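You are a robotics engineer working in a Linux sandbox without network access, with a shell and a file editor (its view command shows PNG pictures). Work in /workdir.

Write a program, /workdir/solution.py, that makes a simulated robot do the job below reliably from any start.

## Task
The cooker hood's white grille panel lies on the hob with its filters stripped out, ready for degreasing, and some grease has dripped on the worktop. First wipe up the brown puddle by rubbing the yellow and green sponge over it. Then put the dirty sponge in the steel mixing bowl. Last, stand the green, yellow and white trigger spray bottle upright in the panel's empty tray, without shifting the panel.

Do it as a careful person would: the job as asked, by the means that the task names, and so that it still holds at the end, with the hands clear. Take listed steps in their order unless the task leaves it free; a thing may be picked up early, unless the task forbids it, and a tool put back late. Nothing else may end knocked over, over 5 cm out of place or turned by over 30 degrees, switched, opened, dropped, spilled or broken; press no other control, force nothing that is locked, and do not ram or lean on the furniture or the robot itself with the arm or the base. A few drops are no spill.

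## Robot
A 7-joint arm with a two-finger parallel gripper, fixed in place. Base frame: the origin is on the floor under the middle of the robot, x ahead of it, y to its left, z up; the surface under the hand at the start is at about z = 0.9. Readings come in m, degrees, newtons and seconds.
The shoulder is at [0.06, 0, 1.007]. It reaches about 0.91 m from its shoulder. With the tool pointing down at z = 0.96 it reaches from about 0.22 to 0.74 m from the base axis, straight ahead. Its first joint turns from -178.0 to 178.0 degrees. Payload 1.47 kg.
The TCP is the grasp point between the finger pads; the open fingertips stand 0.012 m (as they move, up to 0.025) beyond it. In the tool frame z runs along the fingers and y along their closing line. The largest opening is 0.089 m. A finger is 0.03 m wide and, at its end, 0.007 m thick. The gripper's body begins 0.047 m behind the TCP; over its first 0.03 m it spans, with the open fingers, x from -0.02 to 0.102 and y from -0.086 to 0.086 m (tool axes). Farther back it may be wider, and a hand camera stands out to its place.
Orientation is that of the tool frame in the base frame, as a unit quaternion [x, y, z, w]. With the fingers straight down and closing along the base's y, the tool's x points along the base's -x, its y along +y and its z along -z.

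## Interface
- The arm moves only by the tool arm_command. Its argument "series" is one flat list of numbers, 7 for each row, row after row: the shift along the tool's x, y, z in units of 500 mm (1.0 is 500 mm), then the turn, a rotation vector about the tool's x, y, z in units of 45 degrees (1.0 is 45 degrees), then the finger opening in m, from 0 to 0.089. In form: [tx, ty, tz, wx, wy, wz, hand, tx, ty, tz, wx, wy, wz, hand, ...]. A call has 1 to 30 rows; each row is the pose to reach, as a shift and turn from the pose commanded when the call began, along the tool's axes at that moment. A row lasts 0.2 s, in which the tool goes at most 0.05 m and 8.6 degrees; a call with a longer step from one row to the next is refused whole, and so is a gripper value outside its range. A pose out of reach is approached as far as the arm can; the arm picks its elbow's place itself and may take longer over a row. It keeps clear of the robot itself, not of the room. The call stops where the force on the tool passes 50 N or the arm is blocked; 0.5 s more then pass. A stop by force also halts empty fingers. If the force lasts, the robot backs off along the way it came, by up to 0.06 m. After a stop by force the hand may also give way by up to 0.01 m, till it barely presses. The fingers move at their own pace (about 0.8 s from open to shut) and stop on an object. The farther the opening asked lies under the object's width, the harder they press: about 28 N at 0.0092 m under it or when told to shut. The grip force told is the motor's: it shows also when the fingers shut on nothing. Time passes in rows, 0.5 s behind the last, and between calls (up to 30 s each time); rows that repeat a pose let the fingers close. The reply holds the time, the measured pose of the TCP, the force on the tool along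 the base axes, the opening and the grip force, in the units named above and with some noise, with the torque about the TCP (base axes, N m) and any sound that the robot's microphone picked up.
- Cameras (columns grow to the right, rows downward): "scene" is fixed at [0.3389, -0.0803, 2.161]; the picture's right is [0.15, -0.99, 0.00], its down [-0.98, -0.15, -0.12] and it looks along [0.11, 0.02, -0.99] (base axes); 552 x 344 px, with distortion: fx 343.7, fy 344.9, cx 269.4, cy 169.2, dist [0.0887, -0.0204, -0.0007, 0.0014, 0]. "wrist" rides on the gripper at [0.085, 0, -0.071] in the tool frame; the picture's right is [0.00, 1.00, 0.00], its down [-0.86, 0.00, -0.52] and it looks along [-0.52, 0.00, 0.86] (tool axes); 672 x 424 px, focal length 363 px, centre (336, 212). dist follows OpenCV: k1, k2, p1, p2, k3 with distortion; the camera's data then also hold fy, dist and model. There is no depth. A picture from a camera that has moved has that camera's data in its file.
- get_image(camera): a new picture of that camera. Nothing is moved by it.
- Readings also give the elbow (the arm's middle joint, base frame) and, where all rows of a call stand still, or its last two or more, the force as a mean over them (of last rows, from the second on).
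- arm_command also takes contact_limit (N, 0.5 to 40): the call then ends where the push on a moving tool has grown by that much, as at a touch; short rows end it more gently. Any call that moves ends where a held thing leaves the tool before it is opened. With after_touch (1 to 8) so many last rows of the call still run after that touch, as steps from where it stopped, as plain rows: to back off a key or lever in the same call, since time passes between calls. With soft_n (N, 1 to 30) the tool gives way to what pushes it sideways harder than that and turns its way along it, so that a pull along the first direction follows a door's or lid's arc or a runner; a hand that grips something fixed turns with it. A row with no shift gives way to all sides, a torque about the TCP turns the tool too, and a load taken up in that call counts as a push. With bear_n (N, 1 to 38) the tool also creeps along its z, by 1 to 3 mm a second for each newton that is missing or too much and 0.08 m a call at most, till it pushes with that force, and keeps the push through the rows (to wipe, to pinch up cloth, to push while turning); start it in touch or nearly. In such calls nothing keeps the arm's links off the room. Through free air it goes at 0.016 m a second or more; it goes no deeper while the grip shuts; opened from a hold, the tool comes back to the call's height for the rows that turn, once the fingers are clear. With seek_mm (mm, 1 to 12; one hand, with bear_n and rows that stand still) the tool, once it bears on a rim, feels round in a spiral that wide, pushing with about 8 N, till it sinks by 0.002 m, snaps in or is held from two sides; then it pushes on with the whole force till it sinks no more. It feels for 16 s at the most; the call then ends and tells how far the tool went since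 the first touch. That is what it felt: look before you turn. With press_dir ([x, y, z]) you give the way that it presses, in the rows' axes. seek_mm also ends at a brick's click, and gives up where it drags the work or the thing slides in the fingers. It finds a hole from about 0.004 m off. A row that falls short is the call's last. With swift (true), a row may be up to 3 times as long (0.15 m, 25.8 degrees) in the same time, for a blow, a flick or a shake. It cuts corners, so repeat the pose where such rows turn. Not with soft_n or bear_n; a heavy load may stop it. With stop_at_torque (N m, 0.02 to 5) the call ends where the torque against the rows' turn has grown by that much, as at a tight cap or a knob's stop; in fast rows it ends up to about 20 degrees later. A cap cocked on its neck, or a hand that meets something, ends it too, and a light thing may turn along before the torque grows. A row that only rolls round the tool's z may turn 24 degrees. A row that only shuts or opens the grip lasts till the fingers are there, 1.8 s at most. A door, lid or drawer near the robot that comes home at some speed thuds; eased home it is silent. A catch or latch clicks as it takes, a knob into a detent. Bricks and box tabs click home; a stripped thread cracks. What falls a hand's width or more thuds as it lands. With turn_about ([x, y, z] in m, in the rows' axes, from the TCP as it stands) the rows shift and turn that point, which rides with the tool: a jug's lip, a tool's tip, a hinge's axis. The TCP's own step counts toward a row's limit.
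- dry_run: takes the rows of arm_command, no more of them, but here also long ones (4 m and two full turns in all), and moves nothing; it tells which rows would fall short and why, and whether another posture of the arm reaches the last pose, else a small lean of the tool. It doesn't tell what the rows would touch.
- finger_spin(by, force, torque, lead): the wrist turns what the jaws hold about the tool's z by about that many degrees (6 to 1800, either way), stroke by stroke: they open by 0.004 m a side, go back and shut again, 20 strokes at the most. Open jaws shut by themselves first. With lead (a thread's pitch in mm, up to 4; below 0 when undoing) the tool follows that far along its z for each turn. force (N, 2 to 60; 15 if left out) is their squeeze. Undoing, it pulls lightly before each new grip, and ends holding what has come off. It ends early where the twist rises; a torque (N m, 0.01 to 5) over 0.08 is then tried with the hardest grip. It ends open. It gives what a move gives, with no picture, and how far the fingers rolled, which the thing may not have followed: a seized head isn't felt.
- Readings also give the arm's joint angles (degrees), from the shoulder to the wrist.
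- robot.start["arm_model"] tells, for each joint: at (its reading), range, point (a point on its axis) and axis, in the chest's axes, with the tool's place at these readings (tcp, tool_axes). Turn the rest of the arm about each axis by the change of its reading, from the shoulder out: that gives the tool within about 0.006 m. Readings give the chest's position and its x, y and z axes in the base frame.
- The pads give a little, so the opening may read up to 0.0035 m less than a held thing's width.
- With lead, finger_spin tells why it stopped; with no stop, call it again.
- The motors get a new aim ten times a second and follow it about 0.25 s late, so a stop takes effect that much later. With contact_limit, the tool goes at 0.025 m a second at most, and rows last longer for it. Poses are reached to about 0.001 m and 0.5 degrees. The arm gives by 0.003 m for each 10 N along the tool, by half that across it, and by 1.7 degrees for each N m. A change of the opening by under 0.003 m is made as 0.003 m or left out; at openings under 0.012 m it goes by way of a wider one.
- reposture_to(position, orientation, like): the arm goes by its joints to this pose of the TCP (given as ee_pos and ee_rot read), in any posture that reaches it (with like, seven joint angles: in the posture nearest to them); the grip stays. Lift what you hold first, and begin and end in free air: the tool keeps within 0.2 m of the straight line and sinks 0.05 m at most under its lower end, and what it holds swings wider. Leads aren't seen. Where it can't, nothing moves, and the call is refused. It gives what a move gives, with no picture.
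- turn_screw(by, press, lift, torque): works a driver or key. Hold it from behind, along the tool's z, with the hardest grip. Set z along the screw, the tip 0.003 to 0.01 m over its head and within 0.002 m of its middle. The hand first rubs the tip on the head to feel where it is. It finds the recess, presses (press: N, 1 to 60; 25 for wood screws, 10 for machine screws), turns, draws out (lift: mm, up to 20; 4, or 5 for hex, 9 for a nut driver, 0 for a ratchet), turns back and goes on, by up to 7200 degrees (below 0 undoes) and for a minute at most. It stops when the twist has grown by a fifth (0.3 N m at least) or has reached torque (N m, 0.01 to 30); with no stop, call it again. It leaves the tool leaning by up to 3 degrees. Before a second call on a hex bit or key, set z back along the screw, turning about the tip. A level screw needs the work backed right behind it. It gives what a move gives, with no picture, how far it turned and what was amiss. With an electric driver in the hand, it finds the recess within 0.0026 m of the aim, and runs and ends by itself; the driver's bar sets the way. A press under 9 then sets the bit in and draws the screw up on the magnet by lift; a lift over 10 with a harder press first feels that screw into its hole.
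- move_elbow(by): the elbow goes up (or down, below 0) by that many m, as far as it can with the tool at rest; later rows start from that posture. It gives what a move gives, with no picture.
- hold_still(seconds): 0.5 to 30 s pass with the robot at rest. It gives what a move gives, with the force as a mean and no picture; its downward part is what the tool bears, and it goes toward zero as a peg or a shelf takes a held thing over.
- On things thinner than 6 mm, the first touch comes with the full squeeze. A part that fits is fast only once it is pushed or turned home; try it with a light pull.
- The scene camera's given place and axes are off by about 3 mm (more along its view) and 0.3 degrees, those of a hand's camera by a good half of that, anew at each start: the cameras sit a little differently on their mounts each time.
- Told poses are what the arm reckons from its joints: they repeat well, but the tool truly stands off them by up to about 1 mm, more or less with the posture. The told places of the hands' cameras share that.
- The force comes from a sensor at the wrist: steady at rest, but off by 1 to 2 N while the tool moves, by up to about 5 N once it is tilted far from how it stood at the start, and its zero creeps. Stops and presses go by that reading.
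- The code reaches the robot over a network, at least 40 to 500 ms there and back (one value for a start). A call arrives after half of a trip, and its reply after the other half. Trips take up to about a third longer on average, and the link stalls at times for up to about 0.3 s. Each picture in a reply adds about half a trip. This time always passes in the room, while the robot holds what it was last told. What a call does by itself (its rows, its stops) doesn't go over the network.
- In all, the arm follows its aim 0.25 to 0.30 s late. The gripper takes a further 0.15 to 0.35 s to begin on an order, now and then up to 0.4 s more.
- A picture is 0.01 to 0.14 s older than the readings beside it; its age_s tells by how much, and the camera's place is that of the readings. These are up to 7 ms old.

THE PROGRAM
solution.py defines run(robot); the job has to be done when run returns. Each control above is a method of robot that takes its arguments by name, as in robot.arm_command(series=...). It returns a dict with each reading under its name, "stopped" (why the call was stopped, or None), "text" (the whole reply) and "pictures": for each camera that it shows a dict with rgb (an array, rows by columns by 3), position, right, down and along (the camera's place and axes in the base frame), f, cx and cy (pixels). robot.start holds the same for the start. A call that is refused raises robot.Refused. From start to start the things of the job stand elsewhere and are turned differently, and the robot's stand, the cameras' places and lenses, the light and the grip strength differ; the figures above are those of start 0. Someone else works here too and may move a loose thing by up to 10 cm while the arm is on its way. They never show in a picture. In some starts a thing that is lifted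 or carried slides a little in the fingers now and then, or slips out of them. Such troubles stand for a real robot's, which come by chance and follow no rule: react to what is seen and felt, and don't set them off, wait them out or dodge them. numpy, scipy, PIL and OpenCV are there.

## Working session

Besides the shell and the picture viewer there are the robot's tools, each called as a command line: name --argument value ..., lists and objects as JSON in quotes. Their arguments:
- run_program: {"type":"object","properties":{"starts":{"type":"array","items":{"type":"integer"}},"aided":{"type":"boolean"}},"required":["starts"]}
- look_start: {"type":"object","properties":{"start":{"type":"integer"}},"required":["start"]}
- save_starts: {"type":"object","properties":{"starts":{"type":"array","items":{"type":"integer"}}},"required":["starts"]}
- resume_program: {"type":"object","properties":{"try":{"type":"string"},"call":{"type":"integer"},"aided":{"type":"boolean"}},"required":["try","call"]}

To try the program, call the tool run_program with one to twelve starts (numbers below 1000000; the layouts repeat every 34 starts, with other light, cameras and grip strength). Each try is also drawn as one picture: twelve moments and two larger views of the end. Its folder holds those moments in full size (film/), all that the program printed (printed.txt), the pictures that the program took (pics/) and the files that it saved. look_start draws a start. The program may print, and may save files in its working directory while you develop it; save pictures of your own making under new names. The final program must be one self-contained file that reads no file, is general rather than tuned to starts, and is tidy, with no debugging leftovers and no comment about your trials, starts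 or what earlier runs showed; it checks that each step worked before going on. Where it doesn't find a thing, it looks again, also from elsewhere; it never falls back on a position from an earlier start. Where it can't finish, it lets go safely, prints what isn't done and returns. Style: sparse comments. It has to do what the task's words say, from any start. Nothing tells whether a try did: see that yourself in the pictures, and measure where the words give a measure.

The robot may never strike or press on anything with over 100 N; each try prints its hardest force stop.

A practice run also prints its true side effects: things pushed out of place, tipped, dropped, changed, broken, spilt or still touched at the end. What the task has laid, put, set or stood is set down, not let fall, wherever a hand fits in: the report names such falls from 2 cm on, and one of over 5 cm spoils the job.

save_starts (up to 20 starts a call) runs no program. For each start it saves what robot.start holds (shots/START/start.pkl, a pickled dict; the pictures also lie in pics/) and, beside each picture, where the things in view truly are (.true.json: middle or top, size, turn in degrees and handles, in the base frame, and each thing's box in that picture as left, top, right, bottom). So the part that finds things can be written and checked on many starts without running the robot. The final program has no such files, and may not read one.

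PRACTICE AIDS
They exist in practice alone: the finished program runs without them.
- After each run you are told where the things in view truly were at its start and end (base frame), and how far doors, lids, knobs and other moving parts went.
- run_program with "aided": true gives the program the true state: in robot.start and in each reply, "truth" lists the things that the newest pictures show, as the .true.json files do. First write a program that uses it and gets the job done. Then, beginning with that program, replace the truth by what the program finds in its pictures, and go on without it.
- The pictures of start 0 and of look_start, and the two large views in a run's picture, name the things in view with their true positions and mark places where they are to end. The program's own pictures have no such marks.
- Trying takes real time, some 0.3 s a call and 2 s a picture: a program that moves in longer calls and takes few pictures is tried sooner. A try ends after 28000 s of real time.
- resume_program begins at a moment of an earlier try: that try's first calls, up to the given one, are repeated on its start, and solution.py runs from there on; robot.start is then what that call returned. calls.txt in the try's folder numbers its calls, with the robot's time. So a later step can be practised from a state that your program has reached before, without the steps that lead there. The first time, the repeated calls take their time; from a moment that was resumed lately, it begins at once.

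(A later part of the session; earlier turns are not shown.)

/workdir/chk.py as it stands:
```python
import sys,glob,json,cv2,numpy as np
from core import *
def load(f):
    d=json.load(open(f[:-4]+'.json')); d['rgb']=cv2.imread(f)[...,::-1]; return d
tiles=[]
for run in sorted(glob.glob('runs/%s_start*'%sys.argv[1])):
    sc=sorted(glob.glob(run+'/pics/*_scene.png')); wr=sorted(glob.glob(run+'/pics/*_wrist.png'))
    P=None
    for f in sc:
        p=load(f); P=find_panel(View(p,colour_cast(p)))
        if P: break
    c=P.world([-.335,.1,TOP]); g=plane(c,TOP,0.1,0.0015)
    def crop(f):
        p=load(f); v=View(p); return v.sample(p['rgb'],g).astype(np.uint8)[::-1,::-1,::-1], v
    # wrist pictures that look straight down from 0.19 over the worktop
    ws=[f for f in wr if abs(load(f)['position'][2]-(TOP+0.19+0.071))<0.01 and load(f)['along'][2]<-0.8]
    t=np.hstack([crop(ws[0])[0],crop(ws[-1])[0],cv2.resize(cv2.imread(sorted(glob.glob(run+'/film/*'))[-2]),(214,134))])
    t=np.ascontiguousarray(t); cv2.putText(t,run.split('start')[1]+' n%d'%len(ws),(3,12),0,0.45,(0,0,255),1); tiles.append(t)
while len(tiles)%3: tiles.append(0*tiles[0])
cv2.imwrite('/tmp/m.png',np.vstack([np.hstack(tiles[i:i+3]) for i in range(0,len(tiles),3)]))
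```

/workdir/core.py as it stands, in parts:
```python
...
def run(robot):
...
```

run_program --starts '[1036,1037,1038,1039,1040,1041,1042,1043,1044,1045,1046]'

```text
start 1036: the program ran to its end; ended at 100 s after 53 calls; force stops 0; side effects: none; picture: runs/035_start1036/film.png
truly, at the start (base frame, m): sponge middle [0.47, 0.455, 0.916]; steel mixing bowl middle [0.449, -0.053, 0.962], turned -180.0 degrees; degreaser spray bottle middle [0.652, -0.356, 1.019], turned 133.0 degrees; grille panel tray top [0.81, 0.05, 0.947], turned -90.0 degrees; large burner cap middle [0.735, 0.185, 0.924], turned -90.0 degrees
truly, at the end (base frame, m): sponge middle [0.43, -0.056, 0.927]; steel mixing bowl middle [0.449, -0.053, 0.962], turned -180.0 degrees; degreaser spray bottle middle [0.814, 0.053, 1.067], turned 164.0 degrees; grille panel tray top [0.81, 0.05, 0.947], turned -90.0 degrees; spray trigger middle [0.837, 0.046, 1.153], turned to -0.0 degrees (shut 0.0, open 20.0); right pan support middle [0.848, -0.033, 0.925], turned -90.0 degrees; hood grille panel middle [0.832, 0.05, 0.998], turned -90.0 degrees; large burner cap middle [0.735, 0.185, 0.924], turned -90.0 degrees; left pan support middle [0.85, 0.184, 0.925], turned -90.0 degrees; medium burner cap middle [0.96, -0.028, 0.924], turned -90.0 degrees; medium burner cap middle [0.96, 0.185, 0.924], turned -90.0 degrees
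truly, parts that move: top drawer unit drawer slides from 0 (shut) to 475 (open) mm: 0 at the start, 0 to 0 on the way, 0 at the end; oven mode dial turns from 0 (shut) to 270 (open) degrees: 0 at the start, 0 to 0 on the way, 0 at the end; oven door turns from 0 (shut) to 88 (open) degrees: -0 at the start, -0 to -0 on the way, -0 at the end; kitchen door turns from 0 (shut) to 90 (open) degrees: 90 at the start, 90 to 90 on the way, 90 at the end; spray trigger turns from 0 (shut) to 20 (open) degrees: -0 at the start, -0 to -0 on the way, -0 at the end; front left knob turns from 0 (shut) to 170 (open) degrees: 0 at the start, 0 to 0 on the way, 0 at the end; front right knob turns from 0 (shut) to 170 (open) degrees: 0 at the start, 0 to 0 on the way, 0 at the end; back left knob turns from 0 (shut) to 170 (open) degrees: 0 at the start, 0 to 0 on the way, 0 at the end

start 1037: the program ran to its end; ended at 111 s after 53 calls; force stops 0; side effects: none; picture: runs/035_start1037/film.png
truly, at the start (base frame, m): sponge middle [0.531, 0.294, 0.916]; steel mixing bowl middle [0.46, -0.23, 0.962], turned -90.0 degrees; degreaser spray bottle middle [0.637, -0.579, 1.019], turned -137.0 degrees; grille panel tray top [0.81, -0.05, 0.947], turned -90.0 degrees
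truly, at the end (base frame, m): sponge middle [0.442, -0.234, 0.926]; steel mixing bowl middle [0.46, -0.23, 0.962], turned -90.0 degrees; degreaser spray bottle middle [0.808, -0.041, 1.067], turned -85.0 degrees; spray trigger middle [0.806, -0.017, 1.153], turned to -0.0 degrees (shut 0.0, open 20.0); hood grille panel middle [0.832, -0.05, 0.998], turned -90.0 degrees; right pan support middle [0.848, -0.133, 0.925], turned -90.0 degrees; large burner cap middle [0.735, 0.085, 0.924], turned -90.0 degrees; left pan support middle [0.85, 0.084, 0.925], turned -90.0 degrees; medium burner cap middle [0.96, -0.128, 0.924], turned -90.0 degrees; medium burner cap middle [0.96, 0.085, 0.924], turned -90.0 degrees; left slide bolt middle [1.039, -0.294, 1.038], slid to 0.0 (shut 0.0, open 0.012)
truly, parts that move: top drawer unit drawer slides from 0 (shut) to 475 (open) mm: 0 at the start, 0 to 0 on the way, 0 at the end; oven mode dial turns from 0 (shut) to 270 (open) degrees: 0 at the start, 0 to 0 on the way, 0 at the end; second drawer unit drawer slides from 0 (shut) to 475 (open) mm: 0 at the start, 0 to 0 on the way, 0 at the end; oven temperature dial turns from 0 (shut) to 260 (open) degrees: 0 at the start, 0 to 0 on the way, 0 at the end; kitchen door turns from 0 (shut) to 90 (open) degrees: 90 at the start, 90 to 90 on the way, 90 at the end; spray trigger turns from 0 (shut) to 20 (open) degrees: -0 at the start, -0 to -0 on the way, -0 at the end; back right knob turns from 0 (shut) to 170 (open) degrees: 0 at the start, 0 to 0 on the way, 0 at the end; left slide bolt slides from 0 (shut) to 12 (open) mm: 0 at the start, 0 to 0 on the way, 0 at the end

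start 1038: the program ran to its end; ended at 136 s after 70 calls; force stops 0; side effects: none; picture: runs/035_start1038/film.png
truly, at the start (base frame, m): sponge middle [0.319, 0.229, 0.916]; steel mixing bowl middle [0.401, -0.155, 0.962], turned 3.0 degrees; degreaser spray bottle middle [0.615, -0.571, 1.019], turned -158.0 degrees; grille panel tray top [0.76, -0.05, 0.947], turned -90.0 degrees
truly, at the end (base frame, m): sponge middle [0.392, -0.156, 0.922]; steel mixing bowl middle [0.401, -0.155, 0.962], turned 3.0 degrees; degreaser spray bottle middle [0.772, -0.047, 1.067], turned -160.0 degrees; grille panel tray top [0.76, -0.05, 0.947], turned -90.0 degrees; large burner cap middle [0.685, 0.085, 0.924], turned -90.0 degrees; spray trigger middle [0.795, -0.038, 1.153], turned to -0.0 degrees (shut 0.0, open 20.0); small burner cap middle [0.685, -0.128, 0.924], turned -90.0 degrees; hood grille panel middle [0.782, -0.05, 0.998], turned -90.0 degrees; left pan support middle [0.8, 0.084, 0.925], turned -90.0 degrees; right pan support middle [0.798, -0.133, 0.925], turned -90.0 degrees; medium burner cap middle [0.91, 0.085, 0.924], turned -90.0 degrees; medium burner cap middle [0.91, -0.128, 0.924], turned -90.0 degrees; front right knob middle [0.693, -0.312, 0.92], turned to 0.0 degrees (shut 0.0, open 170.0); back left knob middle [0.771, -0.312, 0.92], turned to 0.0 degrees (shut 0.0, open 170.0); right slide bolt middle [0.989, 0.194, 1.038], slid to 0.0 (shut 0.0, open 0.012); back right knob middle [0.849, -0.312, 0.92], turned to 0.0 degrees (shut 0.0, open 170.0)
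truly, parts that move: oven mode dial turns from 0 (shut) to 270 (open) degrees: 0 at the start, 0 to 0 on the way, 0 at the end; top drawer unit drawer slides from 0 (shut) to 475 (open) mm: 0 at the start, 0 to 0 on the way, 0 at the end; oven temperature dial turns from 0 (shut) to 260 (open) degrees: 0 at the start, 0 to 0 on the way, 0 at the end; oven door turns from 0 (shut) to 88 (open) degrees: -0 at the start, -0 to -0 on the way, -0 at the end; kitchen door turns from 0 (shut) to 90 (open) degrees: 90 at the start, 90 to 90 on the way, 90 at the end; spray trigger turns from 0 (shut) to 20 (open) degrees: -0 at the start, -0 to -0 on the way, -0 at the end; left slide bolt slides from 0 (shut) to 12 (open) mm: 0 at the start, 0 to 0 on the way, 0 at the end; front left knob turns from 0 (shut) to 170 (open) degrees: 0 at the start, 0 to 0 on the way, 0 at the end

start 1039: the program ran to its end; ended at 102 s after 53 calls; force stops 0; side effects: none; picture: runs/035_start1039/film.png
truly, at the start (base frame, m): sponge middle [0.474, 0.374, 0.916]; steel mixing bowl middle [0.392, -0.255, 0.962], turned -105.0 degrees; degreaser spray bottle middle [0.779, -0.361, 1.019], turned -71.0 degrees; grille panel tray top [0.76, 0.0, 0.947], turned -90.0 degrees; oven mode dial middle [0.247, 0.142, 0.806], turned to 0.0 degrees (shut 0.0, open 270.0)
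truly, at the end (base frame, m): sponge middle [0.369, -0.255, 0.929]; steel mixing bowl middle [0.392, -0.255, 0.962], turned -105.0 degrees; degreaser spray bottle middle [0.744, 0.012, 1.067], turned -68.0 degrees; grille panel tray top [0.76, 0.0, 0.947], turned -90.0 degrees; spray trigger middle [0.735, 0.034, 1.153], turned to -0.0 degrees (shut 0.0, open 20.0); small burner cap middle [0.685, -0.078, 0.924], turned -90.0 degrees; hood grille panel middle [0.782, 0.0, 0.998], turned -90.0 degrees; right pan support middle [0.798, -0.083, 0.925], turned -90.0 degrees; large burner cap middle [0.685, 0.135, 0.924], turned -90.0 degrees; left pan support middle [0.8, 0.134, 0.925], turned -90.0 degrees; medium burner cap middle [0.91, -0.078, 0.924], turned -90.0 degrees; medium burner cap middle [0.91, 0.135, 0.924], turned -90.0 degrees; left slide bolt middle [0.989, -0.244, 1.038], slid to 0.0 (shut 0.0, open 0.012)
truly, parts that move: oven mode dial turns from 0 (shut) to 270 (open) degrees: 0 at the start, 0 to 0 on the way, 0 at the end; top drawer unit drawer slides from 0 (shut) to 475 (open) mm: 0 at the start, 0 to 0 on the way, 0 at the end; second drawer unit drawer slides from 0 (shut) to 475 (open) mm: 0 at the start, 0 to 0 on the way, 0 at the end; oven temperature dial turns from 0 (shut) to 260 (open) degrees: 0 at the start, 0 to 0 on the way, 0 at the end; kitchen door turns from 0 (shut) to 90 (open) degrees: 90 at the start, 90 to 90 on the way, 90 at the end; spray trigger turns from 0 (shut) to 20 (open) degrees: -0 at the start, -0 to -0 on the way, -0 at the end; front right knob turns from 0 (shut) to 170 (open) degrees: 0 at the start, 0 to 0 on the way, 0 at the end; back left knob turns from 0 (shut) to 170 (open) degrees: 0 at the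 start, 0 to 0 on the way, 0 at the end

start 1040: the program ran to its end; ended at 102 s after 53 calls; force stops 0; side effects: none; picture: runs/035_start1040/film.png
truly, at the start (base frame, m): sponge middle [0.52, 0.369, 0.916]; steel mixing bowl middle [0.376, -0.214, 0.962], turned 83.0 degrees; degreaser spray bottle middle [0.769, -0.417, 1.019], turned -39.0 degrees; grille panel tray top [0.76, 0.05, 0.947], turned -90.0 degrees; large burner cap middle [0.685, 0.185, 0.924], turned -90.0 degrees
truly, at the end (base frame, m): sponge middle [0.356, -0.222, 0.928]; steel mixing bowl middle [0.376, -0.214, 0.962], turned 83.0 degrees; degreaser spray bottle middle [0.745, 0.047, 1.067], turned 8.0 degrees; grille panel tray top [0.76, 0.05, 0.947], turned -90.0 degrees; small burner cap middle [0.685, -0.028, 0.924], turned -90.0 degrees; large burner cap middle [0.685, 0.185, 0.924], turned -90.0 degrees; hood grille panel middle [0.782, 0.05, 0.998], turned -90.0 degrees; right pan support middle [0.798, -0.033, 0.925], turned -90.0 degrees; left pan support middle [0.8, 0.184, 0.925], turned -90.0 degrees; medium burner cap middle [0.91, -0.028, 0.924], turned -90.0 degrees; medium burner cap middle [0.91, 0.185, 0.924], turned -90.0 degrees; back left knob middle [0.771, -0.212, 0.92], turned to 0.0 degrees (shut 0.0, open 170.0); back right knob middle [0.849, -0.212, 0.92], turned to 0.0 degrees (shut 0.0, open 170.0); right slide bolt middle [0.989, 0.294, 1.038], slid to 0.0 (shut 0.0, open 0.012); left slide bolt middle [0.989, -0.194, 1.038], slid to 0.0 (shut 0.0, open 0.012)
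truly, parts that move: oven mode dial turns from 0 (shut) to 270 (open) degrees: 0 at the start, 0 to 0 on the way, 0 at the end; oven temperature dial turns from 0 (shut) to 260 (open) degrees: 0 at the start, 0 to 0 on the way, 0 at the end; kitchen door turns from 0 (shut) to 90 (open) degrees: 90 at the start, 90 to 90 on the way, 90 at the end; spray trigger turns from 0 (shut) to 20 (open) degrees: -0 at the start, -0 to -0 on the way, -0 at the end; back left knob turns from 0 (shut) to 170 (open) degrees: 0 at the start, 0 to 0 on the way, 0 at the end; back right knob turns from 0 (shut) to 170 (open) degrees: 0 at the start, 0 to 0 on the way, 0 at the end; right slide bolt slides from 0 (shut) to 12 (open) mm: 0 at the start, 0 to 0 on the way, 0 at the end; left slide bolt slides from 0 (shut) to 12 (open) mm: 0 at the start, 0 to 0 on the way, 0 at the end

start 1041: the program ran to its end; ended at 107 s after 58 calls; force stops 0; side effects: none; picture: runs/035_start1041/film.png
truly, at the start (base frame, m): sponge middle [0.456, 0.398, 0.916]; steel mixing bowl middle [0.443, -0.169, 0.962], turned 165.0 degrees; degreaser spray bottle middle [0.705, -0.384, 1.019], turned -165.0 degrees; grille panel tray top [0.81, 0.05, 0.947], turned -90.0 degrees
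truly, at the end (base frame, m): sponge middle [0.429, -0.162, 0.926]; steel mixing bowl middle [0.443, -0.169, 0.962], turned 165.0 degrees; degreaser spray bottle middle [0.81, 0.055, 1.067], turned -154.0 degrees; grille panel tray top [0.81, 0.05, 0.947], turned -90.0 degrees; small burner cap middle [0.735, -0.028, 0.924], turned -90.0 degrees; hood grille panel middle [0.832, 0.05, 0.998], turned -90.0 degrees; right pan support middle [0.848, -0.033, 0.925], turned -90.0 degrees; large burner cap middle [0.735, 0.185, 0.924], turned -90.0 degrees; front left knob middle [0.665, -0.212, 0.92], turned to 0.0 degrees (shut 0.0, open 170.0); front right knob middle [0.743, -0.212, 0.92], turned to 0.0 degrees (shut 0.0, open 170.0); left pan support middle [0.85, 0.184, 0.925], turned -90.0 degrees; back left knob middle [0.821, -0.212, 0.92], turned to 0.0 degrees (shut 0.0, open 170.0); medium burner cap middle [0.96, -0.028, 0.924], turned -90.0 degrees; back right knob middle [0.899, -0.212, 0.92], turned to 0.0 degrees (shut 0.0, open 170.0); medium burner cap middle [0.96, 0.185, 0.924], turned -90.0 degrees; left slide bolt middle [1.039, -0.194, 1.038], slid to -0.0 (shut 0.0, open 0.012)
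truly, parts that move: oven mode dial turns from 0 (shut) to 270 (open) degrees: 0 at the start, 0 to 0 on the way, 0 at the end; front left knob turns from 0 (shut) to 170 (open) degrees: 0 at the start, 0 to 0 on the way, 0 at the end; front right knob turns from 0 (shut) to 170 (open) degrees: 0 at the start, 0 to 0 on the way, 0 at the end; back left knob turns from 0 (shut) to 170 (open) degrees: 0 at the start, 0 to 0 on the way, 0 at the end; kitchen door turns from 0 (shut) to 90 (open) degrees: 90 at the start, 90 to 90 on the way, 90 at the end; back right knob turns from 0 (shut) to 170 (open) degrees: 0 at the start, 0 to 0 on the way, 0 at the end; left slide bolt slides from 0 (shut) to 12 (open) mm: 0 at the start, 0 to 0 on the way, -0 at the end; right slide bolt slides from 0 (shut) to 12 (open) mm: -0 at the start, -0 to -0 on the way, 0 at the end

start 1042: the program ran to its end; ended at 114 s after 53 calls; force stops 0; side effects: none; picture: runs/035_start1042/film.png
truly, at the start (base frame, m): sponge middle [0.442, 0.257, 0.916]; steel mixing bowl middle [0.382, -0.327, 0.962], turned -86.0 degrees; degreaser spray bottle middle [0.596, -0.333, 1.019], turned -19.0 degrees; grille panel tray top [0.76, 0.05, 0.947], turned -90.0 degrees; spray trigger middle [0.573, -0.325, 1.105], turned to -0.0 degrees (shut 0.0, open 20.0); small burner cap middle [0.685, -0.028, 0.924], turned -90.0 degrees
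truly, at the end (base frame, m): sponge middle [0.36, -0.334, 0.928]; steel mixing bowl middle [0.382, -0.327, 0.962], turned -86.0 degrees; degreaser spray bottle middle [0.76, 0.037, 1.067], turned 46.0 degrees; grille panel tray top [0.76, 0.05, 0.947], turned -90.0 degrees; spray trigger middle [0.744, 0.02, 1.153], turned to -0.0 degrees (shut 0.0, open 20.0); hood grille panel middle [0.782, 0.05, 0.998], turned -90.0 degrees; small burner cap middle [0.685, -0.028, 0.924], turned -90.0 degrees; left pan support middle [0.8, 0.184, 0.925], turned -90.0 degrees; right pan support middle [0.799, -0.033, 0.925], turned -90.0 degrees; medium burner cap middle [0.91, 0.185, 0.924], turned -90.0 degrees; medium burner cap middle [0.91, -0.028, 0.924], turned -90.0 degrees; front right knob middle [0.693, -0.212, 0.92], turned to 0.0 degrees (shut 0.0, open 170.0); back left knob middle [0.771, -0.212, 0.92], turned to 0.0 degrees (shut 0.0, open 170.0); back right knob middle [0.849, -0.212, 0.92], turned to 0.0 degrees (shut 0.0, open 170.0)
truly, parts that move: spray trigger turns from 0 (shut) to 20 (open) degrees: -0 at the start, -0 to -0 on the way, -0 at the end; oven mode dial turns from 0 (shut) to 270 (open) degrees: 0 at the start, 0 to 0 on the way, 0 at the end; top drawer unit drawer slides from 0 (shut) to 475 (open) mm: 0 at the start, 0 to 0 on the way, 0 at the end; oven temperature dial turns from 0 (shut) to 260 (open) degrees: 0 at the start, 0 to 0 on the way, 0 at the end; kitchen door turns from 0 (shut) to 90 (open) degrees: 90 at the start, 90 to 90 on the way, 90 at the end; back left knob turns from 0 (shut) to 170 (open) degrees: 0 at the start, 0 to 0 on the way, 0 at the end; back right knob turns from 0 (shut) to 170 (open) degrees: 0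 at the start, 0 to 0 on the way, 0 at the end; front right knob turns from 0 (shut) to 170 (open) degrees: 0 at the start, 0 to 0 on the way, 0 at the end

start 1043: the program ran to its end; ended at 107 s after 53 calls; force stops 0; side effects: none; picture: runs/035_start1043/film.png
truly, at the start (base frame, m): sponge middle [0.422, 0.445, 0.916]; steel mixing bowl middle [0.383, -0.197, 0.962], turned 170.0 degrees; degreaser spray bottle middle [0.596, -0.532, 1.019], turned 176.0 degrees; grille panel tray top [0.76, 0.05, 0.947], turned -90.0 degrees
truly, at the end (base frame, m): sponge middle [0.368, -0.202, 0.925]; steel mixing bowl middle [0.383, -0.197, 0.962], turned 170.0 degrees; degreaser spray bottle middle [0.755, 0.051, 1.067], turned -97.0 degrees; grille panel tray top [0.76, 0.05, 0.947], turned -90.0 degrees; spray trigger middle [0.758, 0.075, 1.153], turned to -0.0 degrees (shut 0.0, open 20.0); large burner cap middle [0.685, 0.185, 0.924], turned -90.0 degrees; small burner cap middle [0.685, -0.028, 0.924], turned -90.0 degrees; hood grille panel middle [0.782, 0.05, 0.998], turned -90.0 degrees; left pan support middle [0.8, 0.184, 0.925], turned -90.0 degrees; right pan support middle [0.798, -0.033, 0.925], turned -90.0 degrees; medium burner cap middle [0.91, 0.185, 0.924], turned -90.0 degrees; medium burner cap middle [0.91, -0.028, 0.924], turned -90.0 degrees; front right knob middle [0.693, -0.212, 0.92], turned to 0.0 degrees (shut 0.0, open 170.0); back left knob middle [0.771, -0.212, 0.92], turned to 0.0 degrees (shut 0.0, open 170.0); back right knob middle [0.849, -0.212, 0.92], turned to 0.0 degrees (shut 0.0, open 170.0)
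truly, parts that move: top drawer unit drawer slides from 0 (shut) to 475 (open) mm: 0 at the start, 0 to 0 on the way, 0 at the end; oven mode dial turns from 0 (shut) to 270 (open) degrees: 0 at the start, 0 to 0 on the way, 0 at the end; oven temperature dial turns from 0 (shut) to 260 (open) degrees: 0 at the start, 0 to 0 on the way, 0 at the end; kitchen door turns from 0 (shut) to 90 (open) degrees: 90 at the start, 90 to 90 on the way, 90 at the end; spray trigger turns from 0 (shut) to 20 (open) degrees: -0 at the start, -0 to -0 on the way, -0 at the end; front right knob turns from 0 (shut) to 170 (open) degrees: 0 at the start, 0 to 0 on the way, 0 at the end; back left knob turns from 0 (shut) to 170 (open) degrees: 0 at the start, 0 to 0 on the way, 0 at the end; back right knob turns from 0 (shut) to 170 (open) degrees: 0 at the start, 0 to 0 on the way, 0 at the end

start 1044: the program ran to its end; ended at 108 s after 53 calls; force stops 0; side effects: none; picture: runs/035_start1044/film.png
truly, at the start (base frame, m): sponge middle [0.51, 0.377, 0.916]; steel mixing bowl middle [0.377, -0.282, 0.962], turned -173.0 degrees; degreaser spray bottle middle [0.584, -0.473, 1.019], turned 83.0 degrees; grille panel tray top [0.76, 0.0, 0.947], turned -90.0 degrees
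truly, at the end (base frame, m): sponge middle [0.363, -0.282, 0.924]; steel mixing bowl middle [0.377, -0.282, 0.962], turned -173.0 degrees; degreaser spray bottle middle [0.763, 0.003, 1.067], turned 152.0 degrees; grille panel tray top [0.76, 0.0, 0.947], turned -90.0 degrees; large burner cap middle [0.685, 0.135, 0.924], turned -90.0 degrees; hood grille panel middle [0.782, 0.0, 0.998], turned -90.0 degrees; small burner cap middle [0.685, -0.078, 0.924], turned -90.0 degrees; left pan support middle [0.8, 0.134, 0.925], turned -90.0 degrees; right pan support middle [0.799, -0.083, 0.925], turned -90.0 degrees; medium burner cap middle [0.91, 0.135, 0.924], turned -90.0 degrees; medium burner cap middle [0.91, -0.078, 0.924], turned -90.0 degrees; front right knob middle [0.693, -0.262, 0.92], turned to 0.0 degrees (shut 0.0, open 170.0); back left knob middle [0.771, -0.262, 0.92], turned to 0.0 degrees (shut 0.0, open 170.0); back right knob middle [0.849, -0.262, 0.92], turned to 0.0 degrees (shut 0.0, open 170.0); chilli oil bottle middle [1.012, 0.318, 1.044], turned -86.0 degrees
truly, parts that move: top drawer unit drawer slides from 0 (shut) to 475 (open) mm: 0 at the start, 0 to 0 on the way, 0 at the end; oven temperature dial turns from 0 (shut) to 260 (open) degrees: 0 at the start, 0 to 0 on the way, 0 at the end; kitchen door turns from 0 (shut) to 90 (open) degrees: 90 at the start, 90 to 90 on the way, 90 at the end; front right knob turns from 0 (shut) to 170 (open) degrees: 0 at the start, 0 to 0 on the way, 0 at the end; front left knob turns from 0 (shut) to 170 (open) degrees: 0 at the start, 0 to 0 on the way, 0 at the end; back left knob turns from 0 (shut) to 170 (open) degrees: 0 at the start, 0 to 0 on the way, 0 at the end; back right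 knob turns from 0 (shut) to 170 (open) degrees: 0 at the start, 0 to 0 on the way, 0 at the end

start 1045: the program ran to its end; ended at 117 s after 64 calls; force stops 0; side effects: none; picture: runs/035_start1045/film.png
truly, at the start (base frame, m): sponge middle [0.783, 0.079, 0.916]; steel mixing bowl middle [0.309, -0.216, 0.962], turned -43.0 degrees; degreaser spray bottle middle [0.437, -0.669, 1.019], turned 126.0 degrees; grille panel tray top [0.82, -0.255, 0.947], turned -135.0 degrees
truly, at the end (base frame, m): sponge middle [0.299, -0.205, 0.925]; steel mixing bowl middle [0.309, -0.216, 0.962], turned -43.0 degrees; degreaser spray bottle middle [0.791, -0.242, 1.067], turned 177.0 degrees; small burner cap middle [0.712, -0.257, 0.924], turned -135.0 degrees; spray trigger middle [0.815, -0.243, 1.153], turned to -0.0 degrees (shut 0.0, open 20.0); hood grille panel middle [0.836, -0.27, 0.998], turned -135.0 degrees; right pan support middle [0.789, -0.341, 0.925], turned -135.0 degrees; large burner cap middle [0.863, -0.106, 0.924], turned -135.0 degrees; left pan support middle [0.944, -0.188, 0.925], turned -135.0 degrees; medium burner cap middle [0.871, -0.416, 0.924], turned -135.0 degrees; back right knob middle [0.698, -0.503, 0.92], turned to 0.0 degrees (shut 0.0, open 170.0); medium burner cap middle [1.022, -0.265, 0.924], turned -135.0 degrees; left slide bolt middle [0.809, -0.589, 1.038], slid to 0.0 (shut 0.0, open 0.012)
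truly, parts that move: oven mode dial turns from 0 (shut) to 270 (open) degrees: 0 at the start, 0 to 0 on the way, 0 at the end; oven temperature dial turns from 0 (shut) to 260 (open) degrees: 0 at the start, 0 to 0 on the way, 0 at the end; kitchen door turns from 0 (shut) to 90 (open) degrees: 90 at the start, 90 to 90 on the way, 90 at the end; spray trigger turns from 0 (shut) to 20 (open) degrees: -0 at the start, -0 to -0 on the way, -0 at the end; back left knob turns from 0 (shut) to 170 (open) degrees: 0 at the start, 0 to 0 on the way, 0 at the end; back right knob turns from 0 (shut) to 170 (open) degrees: 0 at the start, 0 to 0 on the way, 0 at the end; left slide bolt slides from 0 (shut) to 12 (open) mm: 0 at the start, 0 to 0 on the way, 0 at the end

start 1046: the program ran to its end; ended at 105 s after 55 calls; force stops 0; side effects: none; picture: runs/035_start1046/film.png
truly, at the start (base frame, m): sponge middle [0.352, 0.189, 0.916]; steel mixing bowl middle [0.44, -0.292, 0.962], turned -5.0 degrees; degreaser spray bottle middle [0.672, -0.381, 1.019], turned 137.0 degrees; grille panel tray top [0.81, 0.0, 0.947], turned -90.0 degrees
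truly, at the end (base frame, m): sponge middle [0.424, -0.301, 0.926]; steel mixing bowl middle [0.44, -0.292, 0.962], turned -5.0 degrees; degreaser spray bottle middle [0.812, 0.0, 1.067], turned -156.0 degrees; grille panel tray top [0.81, 0.0, 0.947], turned -90.0 degrees; spray trigger middle [0.834, 0.01, 1.153], turned to -0.0 degrees (shut 0.0, open 20.0); large burner cap middle [0.735, 0.135, 0.924], turned -90.0 degrees; hood grille panel middle [0.832, 0.0, 0.998], turned -90.0 degrees; small burner cap middle [0.735, -0.078, 0.924], turned -90.0 degrees; left pan support middle [0.85, 0.134, 0.925], turned -90.0 degrees; right pan support middle [0.848, -0.083, 0.925], turned -90.0 degrees; medium burner cap middle [0.96, 0.135, 0.924], turned -90.0 degrees; medium burner cap middle [0.96, -0.078, 0.924], turned -90.0 degrees; front right knob middle [0.743, -0.262, 0.92], turned to 0.0 degrees (shut 0.0, open 170.0); back left knob middle [0.821, -0.262, 0.92], turned to 0.0 degrees (shut 0.0, open 170.0); back right knob middle [0.899, -0.262, 0.92], turned to 0.0 degrees (shut 0.0, open 170.0)
truly, parts that move: oven mode dial turns from 0 (shut) to 270 (open) degrees: 0 at the start, 0 to 0 on the way, 0 at the end; oven temperature dial turns from 0 (shut) to 260 (open) degrees: 0 at the start, 0 to 0 on the way, 0 at the end; top drawer unit drawer slides from 0 (shut) to 475 (open) mm: 0 at the start, 0 to 0 on the way, 0 at the end; spray trigger turns from 0 (shut) to 20 (open) degrees: -0 at the start, -0 to -0 on the way, -0 at the end; kitchen door turns from 0 (shut) to 90 (open) degrees: 90 at the start, 90 to 90 on the way, 90 at the end; back right knob turns from 0 (shut) to 170 (open) degrees: 0 at the start, 0 to 0 on the way, 0 at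 the end; front right knob turns from 0 (shut) to 170 (open) degrees: 0 at the start, 0 to 0 on the way, 0 at the end; back left knob turns from 0 (shut) to 170 (open) degrees: 0 at the start, 0 to 0 on the way, 0 at the end
```

```bash
cd /workdir && for d in runs/034_start* runs/035_start*; do echo $(basename $d) $(wc -l < $d/calls.txt) $(awk '{printf "%s", ($4=="get_image")?"i":($4=="reposture_to")?"R":"a"}' $d/calls.txt) $(wc -c < $d/printed.txt); done; sed -i 's/ws=\[f for f in wr if \(.*\)\]$/ws=[f for f in wr if \1 and View(load(f)).shows(c)]/' chk.py; python3 - 035 < chk.py
```

```text
034_start1024 54 iiaaiaaaaaaiiaaaaaaaaaiiiaiaaaiiiiaiaiaaiaaiaaiaaaaaii 0
034_start1025 55 iiaiaaaaaaiiaaaaaaaaaiiiaiaaaiiiiaiaiaiaaiaaiaaiaaaaaii 0
034_start1026 53 iiaiaaaaaaiiaaaaaaaaaiiiaiaaaiiiiaiaiaaiaaiaaiaaaaaii 0
034_start1027 63 iiaiaaaaaiiaiaiaaaaaaiiaaaaaaaaiiiaiaaaiiiiRiaiaaiaaiaaiaaaaaii 0
034_start1028 55 iiRiaaaaaaiiaaaaaaaaaiiiaiaaaiiiiaiaiaaiaaiaaiaaaaaaaii 0
034_start1029 55 iiaiaaaaaaiiaaaaaaaaaiiiaiaaaiiiiaiaiaiaaiaaiaaiaaaaaii 0
034_start1030 55 iiaaiaaaaaaiiaaaaaaaaaiiiaiaaaiiiiaaiaiaaiaaiaaiaaaaaii 0
034_start1031 53 iiaiaaaaaaiiaaaaaaaaaiiiaiaaaiiiiaiaiaaiaaiaaiaaaaaii 0
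034_start1032 63 iiRiaaaaaiiaiaiaaaaaaiiRaaaaaaaaiiiaiaaaiiiiRiaiaaiaaiaaiaaaaii 0
034_start1033 59 iiaaiaaaaaaiiaaaaaaaaaiiiaaaaaiaaaiiiiaRiaiaaiaaiaaiaaaaaii 0
034_start1034 53 iiaiaaaaaaiiaaaaaaaaaiiiaiaaaiiiiaiaiaaiaaiaaiaaaaaii 0
034_start1035 55 iiaiaaaaaaiiaaaaaaaaaiiiaiaaaiiiiRiaiaaiaaiaaiaaaaaaaii 0
035_start1036 53 iiaiaaaaaaiiaaaaaaaaaiiiaiaaaiiiiaiaiaaiaaiaaiaaaaaii 0
035_start1037 53 iiaiaaaaaaiiaaaaaaaaaiiiaiaaaiiiiRiaiaaiaaiaaiaaaaaii 0
035_start1038 70 iiaiaaaaaaiiaaaaaaaaaiiiaiaaaiiiiRiaiaaiaaiaaaaiiRaiaiaaiaaiaaiaaaaaii 0
035_start1039 53 iiaiaaaaaaiiaaaaaaaaaiiiaiaaaiiiiaiaiaaiaaiaaiaaaaaii 0
035_start1040 53 iiaiaaaaaaiiaaaaaaaaaiiiaiaaaiiiiaiaiaaiaaiaaiaaaaaii 0
035_start1041 58 iiaiaaaaaaiiaaaaaaaaaiiiaiaaaiiiiaiaiaaiaaiaaiaaiaaaaaaaii 0
035_start1042 53 iiaiaaaaaaiiaaaaaaaaaiiiaiaaaiiiiaiaiaaiaaiaaiaaaaaii 0
035_start1043 53 iiRiaaaaaaiiaaaaaaaaaiiiaiaaaiiiiaiaiaaiaaiaaiaaaaaii 0
035_start1044 53 iiaiaaaaaaiiaaaaaaaaaiiiaiaaaiiiiaiaiaaiaaiaaiaaaaaii 0
035_start1045 64 iiaiaaaaaiiaiaiaaaaaaiiaaaaaaaaaiiiaiaaaiiiiRiaiaaiaaiaaiaaaaaii 0
035_start1046 55 iiRiaaaaaaiiaaaaaaaaaiiiaiaaaiiiiaiaiaaiaaiaaiaaaaaaaii 0
```

View /tmp/m.png

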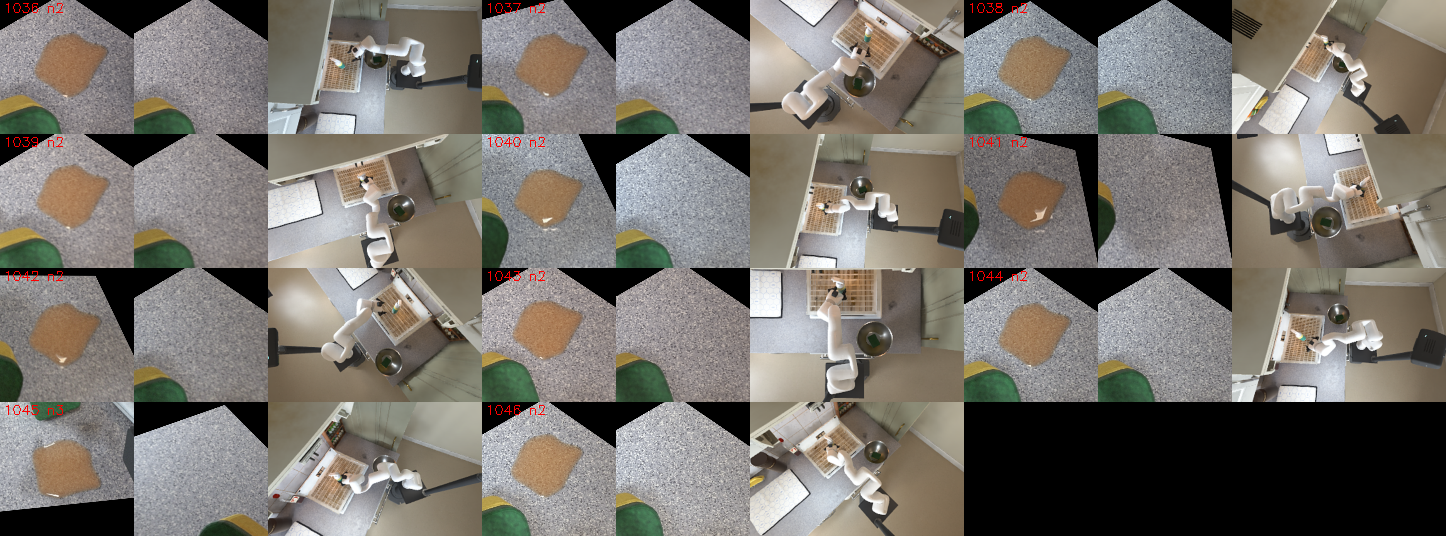

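```bash
cd /workdir && ls runs/035_start1038/pics | grep png | tr '\n' ' '; echo; ls runs/035_start1041/pics | grep png | tr '\n' ' '; python3 - <<'E'
import glob,cv2,numpy as np
def row(run,n0,n1):
    fs=sorted(glob.glob(f'runs/{run}/pics/*_wrist.png'))[n0:n1]
    out=[]
    for f in fs:
        i=cv2.resize(cv2.imread(f),(252,159))[::-1,::-1].copy(); cv2.putText(i,run[-4:]+' '+f.split('/')[-1][:3],(3,12),0,0.45,(0,0,255),1); out.append(i)
    while len(out)<6: out.append(0*out[0])
    return np.hstack(out)
cv2.imwrite('/tmp/m.png',np.vstack([row('035_start1038',5,11),row('035_start1038',11,17),row('035_start1041',-6,None)]))
E
```

```text
000_scene.png 000_wrist.png 001_scene.png 002_scene.png 004_wrist.png 013_scene.png 014_wrist.png 028_scene.png 029_wrist.png 030_scene.png 032_scene.png 037_wrist.png 038_scene.png 039_scene.png 040_scene.png 043_wrist.png 045_wrist.png 049_wrist.png 053_wrist.png 059_scene.png 060_wrist.png 064_wrist.png 066_wrist.png 070_wrist.png 073_wrist.png 078_wrist.png 085_scene.png 086_wrist.png 
000_scene.png 000_wrist.png 001_scene.png 002_scene.png 005_wrist.png 013_scene.png 014_wrist.png 028_scene.png 029_wrist.png 030_scene.png 032_scene.png 037_wrist.png 038_scene.png 039_scene.png 040_scene.png 043_wrist.png 045_wrist.png 049_wrist.png 052_wrist.png 056_wrist.png 060_wrist.png 070_scene.png 071_wrist.png 
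```

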